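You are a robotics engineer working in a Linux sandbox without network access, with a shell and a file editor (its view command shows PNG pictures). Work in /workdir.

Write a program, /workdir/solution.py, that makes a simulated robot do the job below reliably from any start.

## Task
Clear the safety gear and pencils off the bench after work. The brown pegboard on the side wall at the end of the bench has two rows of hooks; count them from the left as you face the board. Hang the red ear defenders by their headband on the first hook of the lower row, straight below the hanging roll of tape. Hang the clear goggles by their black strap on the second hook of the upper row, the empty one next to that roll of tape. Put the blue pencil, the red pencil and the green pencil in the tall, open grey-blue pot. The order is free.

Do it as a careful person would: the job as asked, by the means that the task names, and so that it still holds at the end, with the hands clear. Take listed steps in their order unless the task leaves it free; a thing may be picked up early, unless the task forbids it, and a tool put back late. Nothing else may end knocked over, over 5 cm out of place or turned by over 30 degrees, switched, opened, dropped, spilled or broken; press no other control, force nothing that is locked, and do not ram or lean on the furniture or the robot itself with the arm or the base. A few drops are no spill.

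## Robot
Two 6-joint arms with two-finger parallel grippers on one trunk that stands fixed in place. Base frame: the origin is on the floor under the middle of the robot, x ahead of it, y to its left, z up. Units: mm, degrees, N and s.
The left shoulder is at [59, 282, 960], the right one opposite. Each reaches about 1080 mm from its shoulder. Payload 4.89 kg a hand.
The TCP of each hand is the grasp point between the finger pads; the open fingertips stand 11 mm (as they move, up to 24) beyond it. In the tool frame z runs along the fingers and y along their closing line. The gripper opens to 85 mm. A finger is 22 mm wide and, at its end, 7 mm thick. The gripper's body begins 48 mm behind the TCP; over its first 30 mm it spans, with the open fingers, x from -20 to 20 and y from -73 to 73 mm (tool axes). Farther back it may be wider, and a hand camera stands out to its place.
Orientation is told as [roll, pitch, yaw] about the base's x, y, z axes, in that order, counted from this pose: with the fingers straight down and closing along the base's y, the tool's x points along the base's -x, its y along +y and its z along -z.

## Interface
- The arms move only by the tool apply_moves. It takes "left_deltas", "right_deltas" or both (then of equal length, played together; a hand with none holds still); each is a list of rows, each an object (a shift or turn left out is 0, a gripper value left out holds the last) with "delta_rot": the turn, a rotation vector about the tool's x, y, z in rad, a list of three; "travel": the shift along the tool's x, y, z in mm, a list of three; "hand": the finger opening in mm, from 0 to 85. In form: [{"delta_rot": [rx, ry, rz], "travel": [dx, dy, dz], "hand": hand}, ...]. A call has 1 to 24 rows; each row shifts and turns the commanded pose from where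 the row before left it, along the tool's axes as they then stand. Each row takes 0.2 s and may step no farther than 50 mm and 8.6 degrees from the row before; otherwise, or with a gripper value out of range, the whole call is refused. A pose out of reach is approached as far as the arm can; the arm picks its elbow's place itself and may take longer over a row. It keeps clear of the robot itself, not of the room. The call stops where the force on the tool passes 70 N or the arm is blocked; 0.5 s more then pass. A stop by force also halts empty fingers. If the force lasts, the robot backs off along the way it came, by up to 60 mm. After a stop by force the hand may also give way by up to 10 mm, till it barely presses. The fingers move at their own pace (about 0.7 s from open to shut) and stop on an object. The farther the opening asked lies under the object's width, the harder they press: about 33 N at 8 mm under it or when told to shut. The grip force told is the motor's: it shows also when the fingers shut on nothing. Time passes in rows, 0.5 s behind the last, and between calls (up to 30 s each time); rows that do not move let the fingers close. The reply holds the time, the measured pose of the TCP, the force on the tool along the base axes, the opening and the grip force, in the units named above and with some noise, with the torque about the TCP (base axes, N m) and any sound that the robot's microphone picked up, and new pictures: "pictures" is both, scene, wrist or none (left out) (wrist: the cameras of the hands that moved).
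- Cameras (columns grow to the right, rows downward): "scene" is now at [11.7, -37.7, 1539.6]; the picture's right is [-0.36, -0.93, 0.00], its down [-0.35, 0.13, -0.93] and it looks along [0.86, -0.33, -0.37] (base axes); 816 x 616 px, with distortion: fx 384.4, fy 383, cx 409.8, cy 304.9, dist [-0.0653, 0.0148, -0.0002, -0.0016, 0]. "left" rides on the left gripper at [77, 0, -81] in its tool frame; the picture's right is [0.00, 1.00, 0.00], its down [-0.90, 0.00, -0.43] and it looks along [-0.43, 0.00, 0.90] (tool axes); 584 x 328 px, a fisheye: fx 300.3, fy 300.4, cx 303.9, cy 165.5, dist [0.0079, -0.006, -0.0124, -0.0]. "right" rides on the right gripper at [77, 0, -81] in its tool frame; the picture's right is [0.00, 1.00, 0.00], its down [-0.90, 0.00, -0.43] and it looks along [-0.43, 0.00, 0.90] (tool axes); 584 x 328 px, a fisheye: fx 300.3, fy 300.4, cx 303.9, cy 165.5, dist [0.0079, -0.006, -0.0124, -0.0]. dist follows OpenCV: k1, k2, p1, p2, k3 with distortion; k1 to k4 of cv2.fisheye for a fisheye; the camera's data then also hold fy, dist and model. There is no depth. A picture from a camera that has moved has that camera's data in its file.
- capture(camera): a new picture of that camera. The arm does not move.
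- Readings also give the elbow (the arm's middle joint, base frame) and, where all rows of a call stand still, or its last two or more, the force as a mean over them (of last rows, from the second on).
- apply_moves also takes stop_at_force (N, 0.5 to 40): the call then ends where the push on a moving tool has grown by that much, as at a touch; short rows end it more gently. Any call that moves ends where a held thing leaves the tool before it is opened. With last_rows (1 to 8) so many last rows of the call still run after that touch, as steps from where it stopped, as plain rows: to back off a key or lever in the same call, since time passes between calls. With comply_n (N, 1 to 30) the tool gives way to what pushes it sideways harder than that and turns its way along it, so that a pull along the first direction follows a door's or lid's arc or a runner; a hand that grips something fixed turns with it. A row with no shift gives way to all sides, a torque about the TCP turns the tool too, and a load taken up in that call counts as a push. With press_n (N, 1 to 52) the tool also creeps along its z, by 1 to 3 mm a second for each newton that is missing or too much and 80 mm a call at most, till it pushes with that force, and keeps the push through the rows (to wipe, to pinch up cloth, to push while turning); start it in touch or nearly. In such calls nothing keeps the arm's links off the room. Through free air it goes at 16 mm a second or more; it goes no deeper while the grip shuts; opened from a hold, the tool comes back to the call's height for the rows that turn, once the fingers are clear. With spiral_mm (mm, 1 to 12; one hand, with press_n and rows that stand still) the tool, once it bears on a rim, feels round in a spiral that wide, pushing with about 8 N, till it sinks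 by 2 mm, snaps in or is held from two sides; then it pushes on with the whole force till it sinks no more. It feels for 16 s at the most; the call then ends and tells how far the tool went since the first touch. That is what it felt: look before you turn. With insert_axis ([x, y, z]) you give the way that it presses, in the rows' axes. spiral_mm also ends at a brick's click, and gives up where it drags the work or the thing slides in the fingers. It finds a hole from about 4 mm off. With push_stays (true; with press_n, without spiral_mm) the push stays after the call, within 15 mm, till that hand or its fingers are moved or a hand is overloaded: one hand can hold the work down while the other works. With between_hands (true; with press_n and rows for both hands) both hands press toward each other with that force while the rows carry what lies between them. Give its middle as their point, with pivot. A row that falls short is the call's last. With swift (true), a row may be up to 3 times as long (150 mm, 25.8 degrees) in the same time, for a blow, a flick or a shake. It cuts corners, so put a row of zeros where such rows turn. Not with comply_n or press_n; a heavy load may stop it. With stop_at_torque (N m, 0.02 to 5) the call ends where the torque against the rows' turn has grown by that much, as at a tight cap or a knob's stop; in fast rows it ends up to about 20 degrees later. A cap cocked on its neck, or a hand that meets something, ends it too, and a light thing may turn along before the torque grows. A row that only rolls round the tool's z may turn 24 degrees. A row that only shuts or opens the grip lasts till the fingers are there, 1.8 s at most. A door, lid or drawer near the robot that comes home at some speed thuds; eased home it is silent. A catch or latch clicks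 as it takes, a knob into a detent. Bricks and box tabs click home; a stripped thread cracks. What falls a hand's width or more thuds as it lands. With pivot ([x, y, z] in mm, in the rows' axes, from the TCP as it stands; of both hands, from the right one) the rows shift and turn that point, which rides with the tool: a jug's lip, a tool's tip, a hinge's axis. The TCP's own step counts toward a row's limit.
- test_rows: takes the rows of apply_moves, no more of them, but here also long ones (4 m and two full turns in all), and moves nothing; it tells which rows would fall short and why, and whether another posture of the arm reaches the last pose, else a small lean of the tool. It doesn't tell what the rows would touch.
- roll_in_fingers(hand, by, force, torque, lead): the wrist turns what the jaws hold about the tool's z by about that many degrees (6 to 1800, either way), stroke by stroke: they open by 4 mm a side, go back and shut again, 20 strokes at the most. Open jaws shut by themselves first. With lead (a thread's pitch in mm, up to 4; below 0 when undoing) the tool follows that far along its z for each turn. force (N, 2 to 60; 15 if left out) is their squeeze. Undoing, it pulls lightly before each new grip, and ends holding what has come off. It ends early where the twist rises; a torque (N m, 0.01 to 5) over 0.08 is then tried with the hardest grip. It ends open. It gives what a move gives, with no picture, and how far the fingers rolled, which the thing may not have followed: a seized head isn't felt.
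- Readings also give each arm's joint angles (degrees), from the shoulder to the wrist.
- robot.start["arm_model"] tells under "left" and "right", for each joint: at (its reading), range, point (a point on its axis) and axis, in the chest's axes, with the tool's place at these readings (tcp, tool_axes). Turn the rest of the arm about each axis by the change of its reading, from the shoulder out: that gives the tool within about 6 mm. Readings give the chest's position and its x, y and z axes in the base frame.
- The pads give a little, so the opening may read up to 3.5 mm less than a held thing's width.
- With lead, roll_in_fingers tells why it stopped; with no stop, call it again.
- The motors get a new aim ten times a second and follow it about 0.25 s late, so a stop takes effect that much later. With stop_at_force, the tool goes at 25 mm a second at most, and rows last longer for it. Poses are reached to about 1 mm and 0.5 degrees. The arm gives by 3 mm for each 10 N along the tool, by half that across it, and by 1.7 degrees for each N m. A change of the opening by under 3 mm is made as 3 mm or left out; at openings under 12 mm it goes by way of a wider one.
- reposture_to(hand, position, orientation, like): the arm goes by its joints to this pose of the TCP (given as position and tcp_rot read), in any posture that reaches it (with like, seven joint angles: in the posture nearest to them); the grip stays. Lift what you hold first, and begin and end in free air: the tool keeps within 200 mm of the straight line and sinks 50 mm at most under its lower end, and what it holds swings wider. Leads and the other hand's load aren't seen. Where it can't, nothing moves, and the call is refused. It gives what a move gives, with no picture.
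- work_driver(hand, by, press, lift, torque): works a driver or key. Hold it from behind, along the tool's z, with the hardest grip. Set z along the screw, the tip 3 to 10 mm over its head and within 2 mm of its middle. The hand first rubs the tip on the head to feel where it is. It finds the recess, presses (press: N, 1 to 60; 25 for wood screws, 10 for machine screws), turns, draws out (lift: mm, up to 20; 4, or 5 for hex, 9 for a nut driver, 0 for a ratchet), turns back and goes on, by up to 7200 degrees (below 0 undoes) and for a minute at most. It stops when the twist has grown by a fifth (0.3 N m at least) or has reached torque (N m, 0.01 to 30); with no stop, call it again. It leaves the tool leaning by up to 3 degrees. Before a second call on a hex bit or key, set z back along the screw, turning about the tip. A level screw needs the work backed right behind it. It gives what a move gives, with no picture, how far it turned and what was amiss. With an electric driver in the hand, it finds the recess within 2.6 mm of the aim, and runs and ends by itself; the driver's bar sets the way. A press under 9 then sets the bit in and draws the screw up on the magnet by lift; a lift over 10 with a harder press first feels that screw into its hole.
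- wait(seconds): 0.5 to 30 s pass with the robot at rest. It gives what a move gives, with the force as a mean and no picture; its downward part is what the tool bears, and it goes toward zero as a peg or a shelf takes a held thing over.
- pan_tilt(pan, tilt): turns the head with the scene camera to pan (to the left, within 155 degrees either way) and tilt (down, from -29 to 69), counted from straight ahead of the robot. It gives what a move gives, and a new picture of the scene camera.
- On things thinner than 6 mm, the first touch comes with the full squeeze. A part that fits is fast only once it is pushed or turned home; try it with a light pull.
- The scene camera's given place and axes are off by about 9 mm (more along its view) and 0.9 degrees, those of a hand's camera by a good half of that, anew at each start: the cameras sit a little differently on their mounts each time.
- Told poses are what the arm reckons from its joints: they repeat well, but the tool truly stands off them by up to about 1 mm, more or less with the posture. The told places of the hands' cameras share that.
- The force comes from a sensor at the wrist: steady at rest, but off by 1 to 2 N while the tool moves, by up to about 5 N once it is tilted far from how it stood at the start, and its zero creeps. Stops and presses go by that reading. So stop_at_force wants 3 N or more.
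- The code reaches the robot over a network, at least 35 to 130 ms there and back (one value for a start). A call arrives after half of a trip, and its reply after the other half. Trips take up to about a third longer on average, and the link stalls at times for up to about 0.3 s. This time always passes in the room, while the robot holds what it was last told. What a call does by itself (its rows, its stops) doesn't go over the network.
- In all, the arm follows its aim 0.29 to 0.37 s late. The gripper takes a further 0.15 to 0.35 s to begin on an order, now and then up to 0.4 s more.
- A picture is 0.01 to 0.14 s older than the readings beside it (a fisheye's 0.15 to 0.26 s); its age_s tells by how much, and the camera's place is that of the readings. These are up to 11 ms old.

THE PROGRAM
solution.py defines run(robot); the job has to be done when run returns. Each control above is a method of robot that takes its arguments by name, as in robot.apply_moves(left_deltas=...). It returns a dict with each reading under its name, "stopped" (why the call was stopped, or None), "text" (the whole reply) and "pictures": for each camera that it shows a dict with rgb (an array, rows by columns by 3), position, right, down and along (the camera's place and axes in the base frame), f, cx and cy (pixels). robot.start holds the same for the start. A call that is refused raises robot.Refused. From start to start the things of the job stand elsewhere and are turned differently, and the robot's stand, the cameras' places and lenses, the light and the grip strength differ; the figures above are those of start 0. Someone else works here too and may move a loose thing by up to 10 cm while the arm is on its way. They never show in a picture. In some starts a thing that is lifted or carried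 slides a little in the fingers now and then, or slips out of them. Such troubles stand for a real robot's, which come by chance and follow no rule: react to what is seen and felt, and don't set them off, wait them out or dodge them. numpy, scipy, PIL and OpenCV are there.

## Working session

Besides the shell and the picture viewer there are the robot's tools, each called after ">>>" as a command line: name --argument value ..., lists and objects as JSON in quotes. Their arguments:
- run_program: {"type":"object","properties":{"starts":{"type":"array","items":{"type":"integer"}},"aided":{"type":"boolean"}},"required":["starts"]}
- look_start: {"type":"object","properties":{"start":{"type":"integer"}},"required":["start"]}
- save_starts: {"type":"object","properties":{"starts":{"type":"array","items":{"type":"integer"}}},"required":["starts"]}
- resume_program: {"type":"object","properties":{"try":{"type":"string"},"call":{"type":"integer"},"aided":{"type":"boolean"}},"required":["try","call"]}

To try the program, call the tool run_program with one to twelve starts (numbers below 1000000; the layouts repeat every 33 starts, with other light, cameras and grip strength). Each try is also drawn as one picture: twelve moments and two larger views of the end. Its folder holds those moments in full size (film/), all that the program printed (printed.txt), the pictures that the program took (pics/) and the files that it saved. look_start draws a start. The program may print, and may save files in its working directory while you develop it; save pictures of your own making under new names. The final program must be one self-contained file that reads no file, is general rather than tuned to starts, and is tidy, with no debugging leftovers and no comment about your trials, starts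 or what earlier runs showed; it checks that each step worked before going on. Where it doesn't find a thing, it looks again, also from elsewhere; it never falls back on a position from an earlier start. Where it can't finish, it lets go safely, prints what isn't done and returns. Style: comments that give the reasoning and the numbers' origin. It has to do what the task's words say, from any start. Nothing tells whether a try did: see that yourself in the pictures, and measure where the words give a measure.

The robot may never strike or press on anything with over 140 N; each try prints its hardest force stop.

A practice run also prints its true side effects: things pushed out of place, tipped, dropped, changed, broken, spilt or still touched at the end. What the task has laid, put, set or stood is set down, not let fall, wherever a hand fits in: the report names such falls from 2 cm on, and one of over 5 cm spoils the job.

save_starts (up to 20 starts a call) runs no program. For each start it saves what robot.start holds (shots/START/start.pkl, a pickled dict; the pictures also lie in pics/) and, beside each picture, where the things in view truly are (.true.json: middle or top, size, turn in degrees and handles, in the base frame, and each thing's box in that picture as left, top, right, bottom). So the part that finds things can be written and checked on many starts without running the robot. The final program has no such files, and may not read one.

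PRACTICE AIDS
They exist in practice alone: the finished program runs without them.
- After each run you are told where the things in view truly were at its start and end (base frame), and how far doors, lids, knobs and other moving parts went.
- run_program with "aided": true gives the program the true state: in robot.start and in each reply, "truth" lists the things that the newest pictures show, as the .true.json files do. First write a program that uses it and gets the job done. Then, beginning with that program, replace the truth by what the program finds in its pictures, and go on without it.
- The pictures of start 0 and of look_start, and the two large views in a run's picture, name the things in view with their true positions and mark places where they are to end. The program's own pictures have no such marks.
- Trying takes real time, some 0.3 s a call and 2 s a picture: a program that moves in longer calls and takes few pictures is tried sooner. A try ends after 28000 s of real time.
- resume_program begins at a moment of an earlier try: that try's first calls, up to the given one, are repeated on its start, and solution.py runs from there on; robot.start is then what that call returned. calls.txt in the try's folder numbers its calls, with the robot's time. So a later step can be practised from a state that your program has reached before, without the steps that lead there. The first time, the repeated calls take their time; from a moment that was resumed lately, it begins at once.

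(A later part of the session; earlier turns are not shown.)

```bash
cd /workdir && sed -n 1280,1700p solution.py
```

```text
                if any(gear.hangs_on(hook, view) for view in itertools.islice(views, 3)):
                    gear.pose = gear.hanging(hook)
                    seen.append(gear)
        pencils = [p for p in self.pencils if p in things]
        if pencils and self.pot.pose is not None:
            rim = self.pot.pose(Pot.HEIGHT * Z)
            eyes = [rim - 260 * heading(a, -e) for e in (50, 38) for a in (0, -25, 25)]
            for view in itertools.islice(self.looks(self.nearer_arm(rim), 85, [(e, rim - e, -X) for e in eyes]), 3):
                if self.pot.refit([view]):
                    for pencil in [p for p in pencils if p not in seen and p.stands_in(self.pot, view)]:
                        pencil.pose = None
                        seen.append(pencil)
                if all(p in seen for p in pencils):
                    break
        return seen

    # ---- planning

    def way_in(self, thing, tool, back):
        """The tool that far back on its way to a thing: along the fingers, or to a pencil plumb."""
        return tool.backed(back) if thing in self.hooks else tool.shifted(back * Z)

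    def reach_cost(self, tree, arm, thing, grip, opening, allowance=0.0):
        """How near to the joints' limits and to the neighbours the way to this grip is."""
        poses = [self.way_in(thing, thing.pose * grip, back) for back in (0, 25, 70, 140)]
        cost = arm.strain(poses) + abs(poses[0].p - arm.base)[1] / 400
        if cost == np.inf:
            return cost
        return cost + tightness(allowance + min(hand_gap(thing.body, grip, opening),
                                                *(self.room.gap(tree, arm, pose, opening) for pose in poses)))

    def at_hook(self, gear, held, swing, stage):
        """The tool pose for a stage of HANG_WAY. Lifting brings the inner finger up to the hook,
        so the loop is also shifted toward the fingers' side, by a third as much."""
        hook, (yaw, lift, out) = self.hooks[gear], self.HANG_WAY[stage]
        tool = gear.hanging(hook, swing + yaw * Z, lift, out) * held.inverse()
        return tool.shifted(-np.sign(held.inverse().p[1]) * lift / 3 * hook.pose.R[:, 0])

    def hang_plan(self, gear, held, *start):
        """(cost, swing), from the joint angles start if given. Held a little askew on the hook, mostly
        in yaw, the loop spares the wrist its fold and keeps the forearm off the board; let go, it
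        swings straight by itself."""
        hook, arm, best = self.hooks[gear], self.right, (np.inf, None)
        others = np.vstack([hook.points()] + [g.pose(g.points) for g in self.hooks if g not in self.todo])
        swings = grid([-12, -6, 0, 6, 12], [-10, 0, 10], np.arange(-8, 26, 4))
        costs = ((swings / [6, 8, 15]) ** 2).sum(1)
        for cost, swing in zip(np.sort(costs), swings[costs.argsort()]):
            if cost >= best[0]:
                break
            poses = [self.at_hook(gear, held, swing, stage) for stage in range(4)]
            cost += arm.strain([*poses, poses[3].backed(55)], *start)
            if cost < best[0]:
                to_board = -(hook.pose.inverse() * gear.hanging(hook, swing))(gear.points)[:, 1].max()
                cost += tightness(min(hand_gap(others, poses[2], gear.thickness), hand_gap(others, poses[3], 28),
                                      to_board + 6)) + tightness(self.room.board_gap(arm, arm.solve(poses[3])))
            if cost < best[0]:
                best = cost, swing
        return best

    def repeat_cost(self, thing, tool):
        """Each earlier try makes its place dearer, and its lean more so, lest a failure repeat."""
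        return sum(0.5 + 0.5 * (angle < 4) for apart, angle in map(tool.gap, self.tried[thing]) if apart < 12)

    def grip_plan(self, thing):
        """(cost, arm, grip in the thing's frame, opening) of the best grip; cost inf if none."""
        best = np.inf, None, None, None
        if thing.pose is None or thing in self.hooks and self.hooks[thing].pose is None:
            return best
        for arm in [self.right] if thing in self.hooks else self.arms:
            tree = self.room.obstacles(arm, thing, alone=True)
            for grip, opening, cost in sorted(thing.grips(), key=lambda option: option[2]):
                cost += self.repeat_cost(thing, grip)
                if cost < best[0]:
                    cost += self.reach_cost(tree, arm, thing, grip, opening)
                if cost < best[0] and thing in self.hooks:
                    cost += self.hang_plan(thing, grip.inverse())[0]
                if cost < best[0]:
                    best = cost, arm, grip, opening
        return best

    def grip_cost_at(self, thing, pose):
        """What the best grip would cost if the thing lay there."""
        actual, thing.pose = thing.pose, pose
        cost, thing.pose = self.grip_plan(thing)[0], actual
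        return cost

    def rake_plan(self, pencil):
        """(cost, arm, tool pose in own frame, opening, shift) of a push after which it can be gripped.

        It mostly swings about its farther end, but may roll along as a whole: then, too, it had
        better meet nothing and have a grip. The map's noise swells the machines by 10 to 20 mm, so
        the fingers, which feel their way, may go 7 mm nearer, and 13 if nothing else will do.
        """
        trees = {arm: self.room.obstacles(arm, pencil, alone=True) for arm in self.arms}
        best = (np.inf,)
        for at, way, length in itertools.product((15, 55, 120, 150), (Y, -Y), (25, 35, 45, 55, 70)):
            shift = length * pencil.pose.R @ way
            swung, rolled = pencil.pushed(at, length * way), pencil.pose.shifted(shift)
            driven = swung(pencil.points[np.abs(pencil.points[:, 0] - at) < 60])
            if rolled(pencil.points)[:, 0].min() < self.room.front or trees[self.left].query(driven)[0].min() < 6:
                continue
            after = self.grip_cost_at(pencil, swung) + length / 50
            if after < best[0]:
                after += 3 * (trees[self.left].query(rolled(pencil.points))[0].min() < 6)
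                after += 3 * (self.grip_cost_at(pencil, rolled) == np.inf)
            for nearer, (rake, cost), (arm, tree) in itertools.product((7, 13), pencil.rakes(at, way), trees.items()):
                cost += after + nearer - 7 + 3 * self.repeat_cost(pencil, rake)
                if cost < best[0]:
                    cost += tightness(nearer + self.room.gap(tree, arm, (pencil.pose * rake).shifted(shift), 0))
                if cost < best[0]:
                    cost += self.reach_cost(tree, arm, pencil, rake, 0, nearer)
                if cost < best[0]:
                    best = cost, arm, rake, 0, shift - 1.5 * Z    # sinking keeps it in touch
        return cheapest([best], f"to the {pencil.name}")

    def tug_plan(self, gear):
        """The same for a pull on the loop. Half a turn of the hand takes the camera away from what
        stands at the apex; hanging needs it on that side."""
        arm, half_turn = self.right, Pose(0 * Z, turn(Z, 180))
        tree, options = self.room.obstacles(arm, gear, alone=True), []
        for grip, opening, cost in gear.grips():
            grip = grip * half_turn
            cost += self.repeat_cost(gear, grip) + self.reach_cost(tree, arm, gear, grip, opening)
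            options.append((cost, grip, opening))
        _, grip, opening = cheapest(options, f"to the {gear.name}")
        tool, load, options = gear.pose * grip, grip.inverse()(gear.points), []
        for length, azimuth in itertools.product((40, 70, 100), range(0, 360, 30)):
            shift = length * heading(azimuth)
            gap = min(self.room.gap(tree, arm, tool.shifted(share * shift), opening, load) for share in (0.3, 0.6, 1))
            if gap >= 4 and tool.shifted(shift)(load)[:, 0].min() > self.room.front:
                cost = tightness(gap) + self.grip_cost_at(gear, gear.pose.shifted(shift)) + length / 50
                options.append((cost, arm, grip, opening, shift))
        return cheapest(options, f"to the {gear.name}")

    def lift_plan(self, arm, thing, held):
        """The level shift, mostly none, that takes a gripped thing from under any overhang."""
        tree, load = self.room.obstacles(arm, thing), held(thing.points)

        def merit(shift):
            gap = self.room.gap(tree, arm, arm.pose.shifted(shift), arm.opening, load)
            return min(gap, 8) - np.linalg.norm(shift) / 15

        return max((r * heading(a) for r in (0, 15, 30, 45) for a in range(0, 360, 30)), key=merit)

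    def pot_plan(self, arm, pencil, held, avoid=()):
        """(cost, azimuth of the hand at the pot). Those in avoid have been blocked before."""
        tree, options = self.room.obstacles(arm, pencil), []
        for off in range(-75, 76, 15):
            azimuth = (50 + off) * arm.mirror[1, 1]
            poses = [self.at_pot(pencil, held, azimuth, height) for height in (180, 90, Pot.FLOOR)]
            # The fingers are meant to pass the rim closely; only the rest of the room counts here.
            gap = min(self.room.gap(tree, arm, pose.shifted(25 * Z), 20) for pose in poses)
            options.append((arm.strain(poses) + tightness(gap) + (off / 60) ** 2
                            + sum(5 * (abs(azimuth - a) < 20) for a in avoid), azimuth))
        return cheapest(options, "into the pot")

    def at_pot(self, pencil, held, azimuth, height):
        """The tool pose with the pencil's foot at this height over the pot's foot.

        The pencil goes in tilted by 18 degrees, nearly as it will lean, so that it hardly falls
        when let go. Its foot passes the rim in the middle. Each has its own lane, 12 mm apart.
        """
        lane = (12, -12, 0)[sum(p not in self.todo for p in self.pencils) % 3]
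        foot = (self.pot.pose.p + height * Z + lane * heading(azimuth + 90)
                - np.interp(height, [Pot.FLOOR, 180], [22, 0]) * heading(azimuth))
        return pencil.upright(held, foot, azimuth, 18)

    # ---- handling

    def reach(self, arm, thing, grip, opening):
        """Brings the fingers to the grip, looking at the thing twice on the way. At a pencil they
        go on till they feel the bench. Returns how much higher than meant they ended."""
        self.park(self.room.other(arm))
        arm.grip(opening)
        self.room.travel(arm, self.way_in(thing, thing.pose * grip, 140))
        # From afar its place is known to 12 mm, from the first look on to 5; more is a move.
        for back, leeway in ((55, (18, 10)), (8, (10, 7))):
            known = thing.pose * grip
            if not thing.refit([arm.look()]) or np.any(np.greater((thing.pose * grip).gap(known), leeway)):
                raise Failed("not where it was last seen")
            if arm.follow([self.way_in(thing, thing.pose * grip, back)], 8, touch=4):
                raise Failed(f"something is in the way to the {thing.name}")
        tool = thing.pose * grip
        if arm.follow([self.way_in(thing, tool, 0 if thing in self.hooks else -7)], 1.5, touch=3):
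            arm.follow([arm.pose.shifted(0.6 * Z)])
        return arm.pose.p[2] - tool.p[2]

    def pick(self, thing):
        """Grips the thing and lifts it; returns the arm and the thing's pose in the tool frame."""
        plan = self.grip_plan(thing)
        for _ in range(3):
            if plan[0] == np.inf:
                self.draw_out(thing)
                plan = self.grip_plan(thing)
        _, arm, grip, opening = cheapest([plan], f"to the {thing.name}")
        self.tried[thing].append(grip)
        if self.reach(arm, thing, grip, opening) > 4.5:
            raise Failed(f"a finger has come down on something at the {thing.name}")
        arm.grip(0)
        if not self.EMPTY < arm.opening < 14:
            raise Failed(f"the grip has missed the {thing.name}")
        held = arm.pose.inverse() * thing.pose
        shift = self.lift_plan(arm, thing, held)
        if shift.any():
            arm.follow([arm.pose.shifted(shift + 2 * Z)], 4, touch=8)
            thing.pose = arm.pose * held
        self.holding = arm, thing, arm.pose
        arm.follow([arm.pose.shifted(20 * Z), arm.pose.shifted(90 * Z)], 10)
        return arm, held

    def draw_out(self, thing):
        """Draws a thing away from a neighbour that leaves the hand no room; the gripper's body
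        needs 66 mm to each side, its camera 100."""
        _, arm, tool, opening, shift = (self.tug_plan if thing in self.hooks else self.rake_plan)(thing)
        self.tried[thing].append(tool)
        self.reach(arm, thing, tool, opening)
        if opening:
            arm.grip(0)
        arm.follow([arm.pose.shifted(shift)], 4, touch=12)
        if opening:
            arm.grip(opening)
        arm.follow([self.way_in(thing, arm.pose, 120)], 20)
        if not self.find_nearby(thing):
            raise Failed(f"no sight of the {thing.name} after the push")

    def let_go(self, arm, opening):
        if arm.opening < self.EMPTY:
            raise Failed("the hand is empty")
        arm.grip(opening)
        self.holding = None

    def hang(self, gear):
        hook = self.hooks[gear]
        if hook.pose is None:
            self.find_hooks()
        if hook.pose is None:
            raise Failed("its hook is not seen")
        arm, held = self.pick(gear)
        width = arm.opening

        def hold():
            """The loop may slide between the pads at any time; if it swings far, it prises them
            apart. Against the pegboard, even in shadow, the right fit has a contrast of 0.35."""
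            fitted, contrast = gear.held_fit(arm.look(), held)
            if abs(arm.opening - width) > 3 or contrast < 0.22:
                raise Failed("the loop is not seen in the hand as it was gripped")
            return fitted

        # Dark machines behind the loop can mislead the fit, so over the bench only a sharp one is
        # believed, and the way is kept clear for both poses.
        fitted, contrast = gear.held_fit(arm.look(), held)
        if abs(arm.opening - width) > 3:
            raise Failed("the loop has slipped in the fingers")
        load = np.vstack([held(gear.points), fitted(gear.points)])
        held = fitted if contrast > 0.5 else held
        _, swing = cheapest([self.hang_plan(gear, held)], "to the hook")
        self.room.travel(arm, self.at_hook(gear, held, swing, 0), gear, load)
        for stage in (1, 2):
            held = hold()
            _, swing = cheapest([self.hang_plan(gear, held, arm.joints)], "to the hook")
            goal = self.at_hook(gear, held, swing, stage)
            if arm.follow([goal], 8, touch=6):
                # Within 15 mm of its place the loop is over the stem, and has only met the board.
                if stage == 1 or arm.pose.gap(goal)[0] > 15:
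                    hook.pose = None
                    raise Failed("the loop has met something on its way over the hook")
                arm.follow([arm.pose.backed(3)])
        into = hook.pose.R[:, 1]
        for _ in range(2):
            held, over = hold(), arm.pose
            drop = gear.hanging(hook)(gear.apex) - (over * held)(gear.apex)
            seat = over.shifted(drop - (drop @ into) * into)
            borne = (arm.follow([seat.shifted(10 * Z)], 5, touch=4)
                     or arm.follow([seat.shifted(-14 * Z)], 1.5, touch=4))
            if borne and arm.pose.p[2] < seat.p[2] + 10:
                break
            # Borne too high it sits on the hook's tip, not borne it is before the hook: go farther in.
            arm.follow([over], 8, touch=6)
            arm.follow([over.shifted(10 * into)], 3, touch=6)
        else:
            hook.pose = None
            raise Failed("the hook is not felt under the loop")
        self.let_go(arm, 28)
        arm.follow([arm.pose.backed(55)], 6, touch=8)
        arm.follow([self.at_hook(gear, held, swing, 0)], 20, touch=8)

    def stand(self, pencil):
        if self.pot.pose is None and not self.find_anywhere(self.pot):
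            raise Failed("the pot cannot be found")
        arm, held = self.pick(pencil)
        watcher, blocked = self.room.other(arm), []
        for _ in range(4):
            _, azimuth = self.pot_plan(arm, pencil, held, blocked)
            self.room.travel(arm, self.at_pot(pencil, held, azimuth, 200), pencil, held(pencil.points))
            place = self.pot.pose
            view = self.watch_pot(watcher, azimuth)
            if self.pot.pose.gap(place)[0] > Pot.SLACK:
                continue
            held, place = pencil.held_fit(view, arm.pose, held), self.pot.pose
            arm.follow([self.at_pot(pencil, held, azimuth, 180)], 15)
            over = arm.pose
            felt = (arm.follow([self.at_pot(pencil, held, azimuth, 30)], 8, touch=4)
                    or arm.follow([self.at_pot(pencil, held, azimuth, -10)], 2, touch=3))
            foot = arm.pose(pencil.ends(held)[1]) - place.p
            if not felt or foot[2] > Pot.FLOOR + 15:
                blocked.append(azimuth)
            # The bench feels like the pot's floor, so the pot must still be seen in its place.
            elif self.pot.refit([watcher.look()]) and self.pot.pose.gap(place)[0] < Pot.SLACK:
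                break
            arm.follow([over], 15)
        else:
            raise Failed("the pencil does not reach the pot's floor")
        self.let_go(arm, 20)
        arm.follow([arm.pose.shifted(50 * Z - 40 * heading(azimuth))], 12, touch=6)

    def back_off(self, arm):
        """Leaves the bench upward, and the pegboard by drawing back, a held loop lifted off first."""
        board, loaded = self.room.board, self.holding and self.holding[0] is arm
        if board is not None and board.inverse()(arm.pose.p)[1] > -150:
            if loaded:
                arm.follow([arm.pose.shifted(25 * Z)], 8, touch=8)
            arm.follow([Pose(arm.pose.p - 130 * board.R[:, 1], turn(Z, 15) @ arm.pose.R)], 10, touch=8)
        elif arm.pose.p[2] < self.room.bench + 100 and not loaded:
            if self.EMPTY < arm.opening < 16:
                arm.grip(20)
            arm.follow([arm.pose.backed(40), arm.pose.backed(40).shifted(90 * Z)], 15)
        elif self.pot.pose is not None and np.linalg.norm(arm.pose.p - self.pot.pose(Pot.HEIGHT * Z)) < 110:
            arm.follow([arm.pose.shifted(170 * Z)], 15)

    def lay_back(self):
        """Lays a held thing back where it was taken from, and gets both hands into free air."""
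        for arm in self.arms:
            arm.play([{}] * 3)    # fingers that have lost their load need a moment to shut
            self.back_off(arm)
        if self.holding and self.holding[0].opening > self.EMPTY:
            arm, thing, tool = self.holding
            if np.linalg.norm((arm.pose.p - tool.p)[:2]) > 10:
                self.park(self.room.other(arm))
                self.room.travel(arm, tool.shifted(90 * Z), thing, (tool.inverse() * thing.pose)(thing.points))
            arm.follow([tool.shifted(-8 * Z)], 4, touch=6)
            self.let_go(arm, 26)
            self.back_off(arm)
        self.holding = None

    def recover(self):
        """Makes ready for a new try. If that fails too, the hands draw toward the robot's front,
        where there is room, feeling their way, and it is tried again."""
        for _ in range(3):
            try:
                return self.lay_back()
            except Failed as failure:
                print("recovering:", failure)
            for arm in self.arms:
                way = arm.home.p - arm.pose.p
                arm.follow([arm.pose.shifted(way * 80 / max(80, np.linalg.norm(way)))], 10, touch=8)
        raise Failed("the hands cannot be got clear")

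    def set_down(self):
        """The last resort: a thing still held goes straight down onto the bench, if it is over it."""
        if self.holding:
            arm = self.holding[0]
            below = arm.pose.shifted((self.room.bench - arm.pose.p[2]) * Z)
            if arm.pose.p[0] > self.room.front and arm.follow([below], 8, touch=4):
                self.let_go(arm, 26)
                arm.follow([arm.pose.backed(60)], 10, touch=8)

    # ---- the whole job

    def clear_away(self, thing, known):
        """Puts a thing in its place and sees it there. known: it lies where it was last found."""
        for _ in range(self.TRIES):
            try:
                if not known and not self.find_nearby(thing):
                    if self.in_place([thing]):
                        return True
                    if not self.find_anywhere(thing):
                        print(f"{thing.name}: not found")
                        return False
                (self.hang if thing in self.hooks else self.stand)(thing)
                if self.in_place([thing]):
                    return True
                print(f"{thing.name}: not seen in its place")
            except Failed as failure:
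                print(f"{thing.name}: {failure}")
                self.recover()
            known = False
        return False

    def work(self):
        self.survey()
        self.find_hooks()
        goods = list(self.todo)
        for first_round in (True, False):
            waiting = list(self.todo)
            while waiting:
                # The one with the most room first, as taking it makes room for its neighbours. The
                # bulky gear has a head start, and the lower hook one over the upper.
                waiting.sort(key=lambda t: self.grip_plan(t)[0] + (0, 1, 4, 4, 4)[goods.index(t)])
                thing = waiting.pop(0)
                if self.clear_away(thing, first_round and thing.pose is not None):
                    self.todo.remove(thing)
            # A later placing may have disturbed an earlier one.
            seen = self.in_place(goods)
            self.todo = [thing for thing in goods if thing not in seen]
            if not self.todo:
                break
        for arm in self.arms:
            self.park(arm)


def run(robot):
    job = Job(robot)
    for step in (job.work, job.set_down):
        try:
            step()
        except Failed as failure:
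            print("Stopped:", failure)
    print("Not done: " + ", ".join(thing.name for thing in job.todo) if job.todo else "All done.")
```

```bash
cd /workdir && ls runs/028_start262 | head; for s in 249 262 231; do echo == $s; grep -n -i -E "left the tool|thud" runs/028_start$s/calls.txt | cut -c1-260; done; sed -n 1,4p runs/028_start262/calls.txt | cut -c1-260; grep -n -E "open\(|np\.load|pickle|imwrite|truth" solution.py; cp solution.py dev/solution_028.py
```

```text
calls.txt
film
film.png
pics
printed.txt
solution.py
== 249
== 262
== 231
1 3.4 s apply_moves
2 4.3 s apply_moves
3 6.7 s apply_moves
4 7.7 s apply_moves
```

View /workdir/runs/028_start262/film.png

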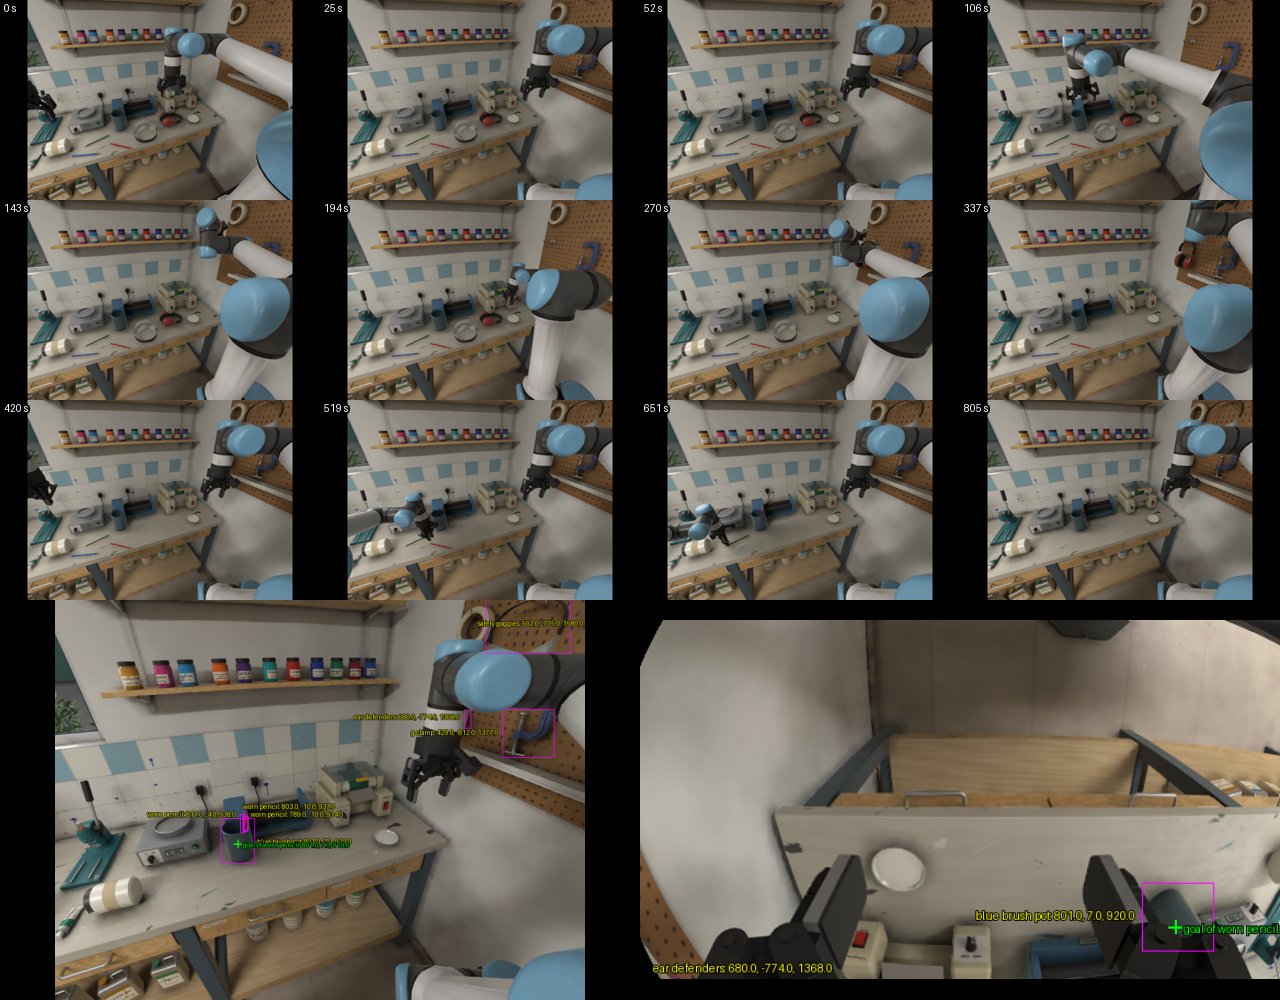

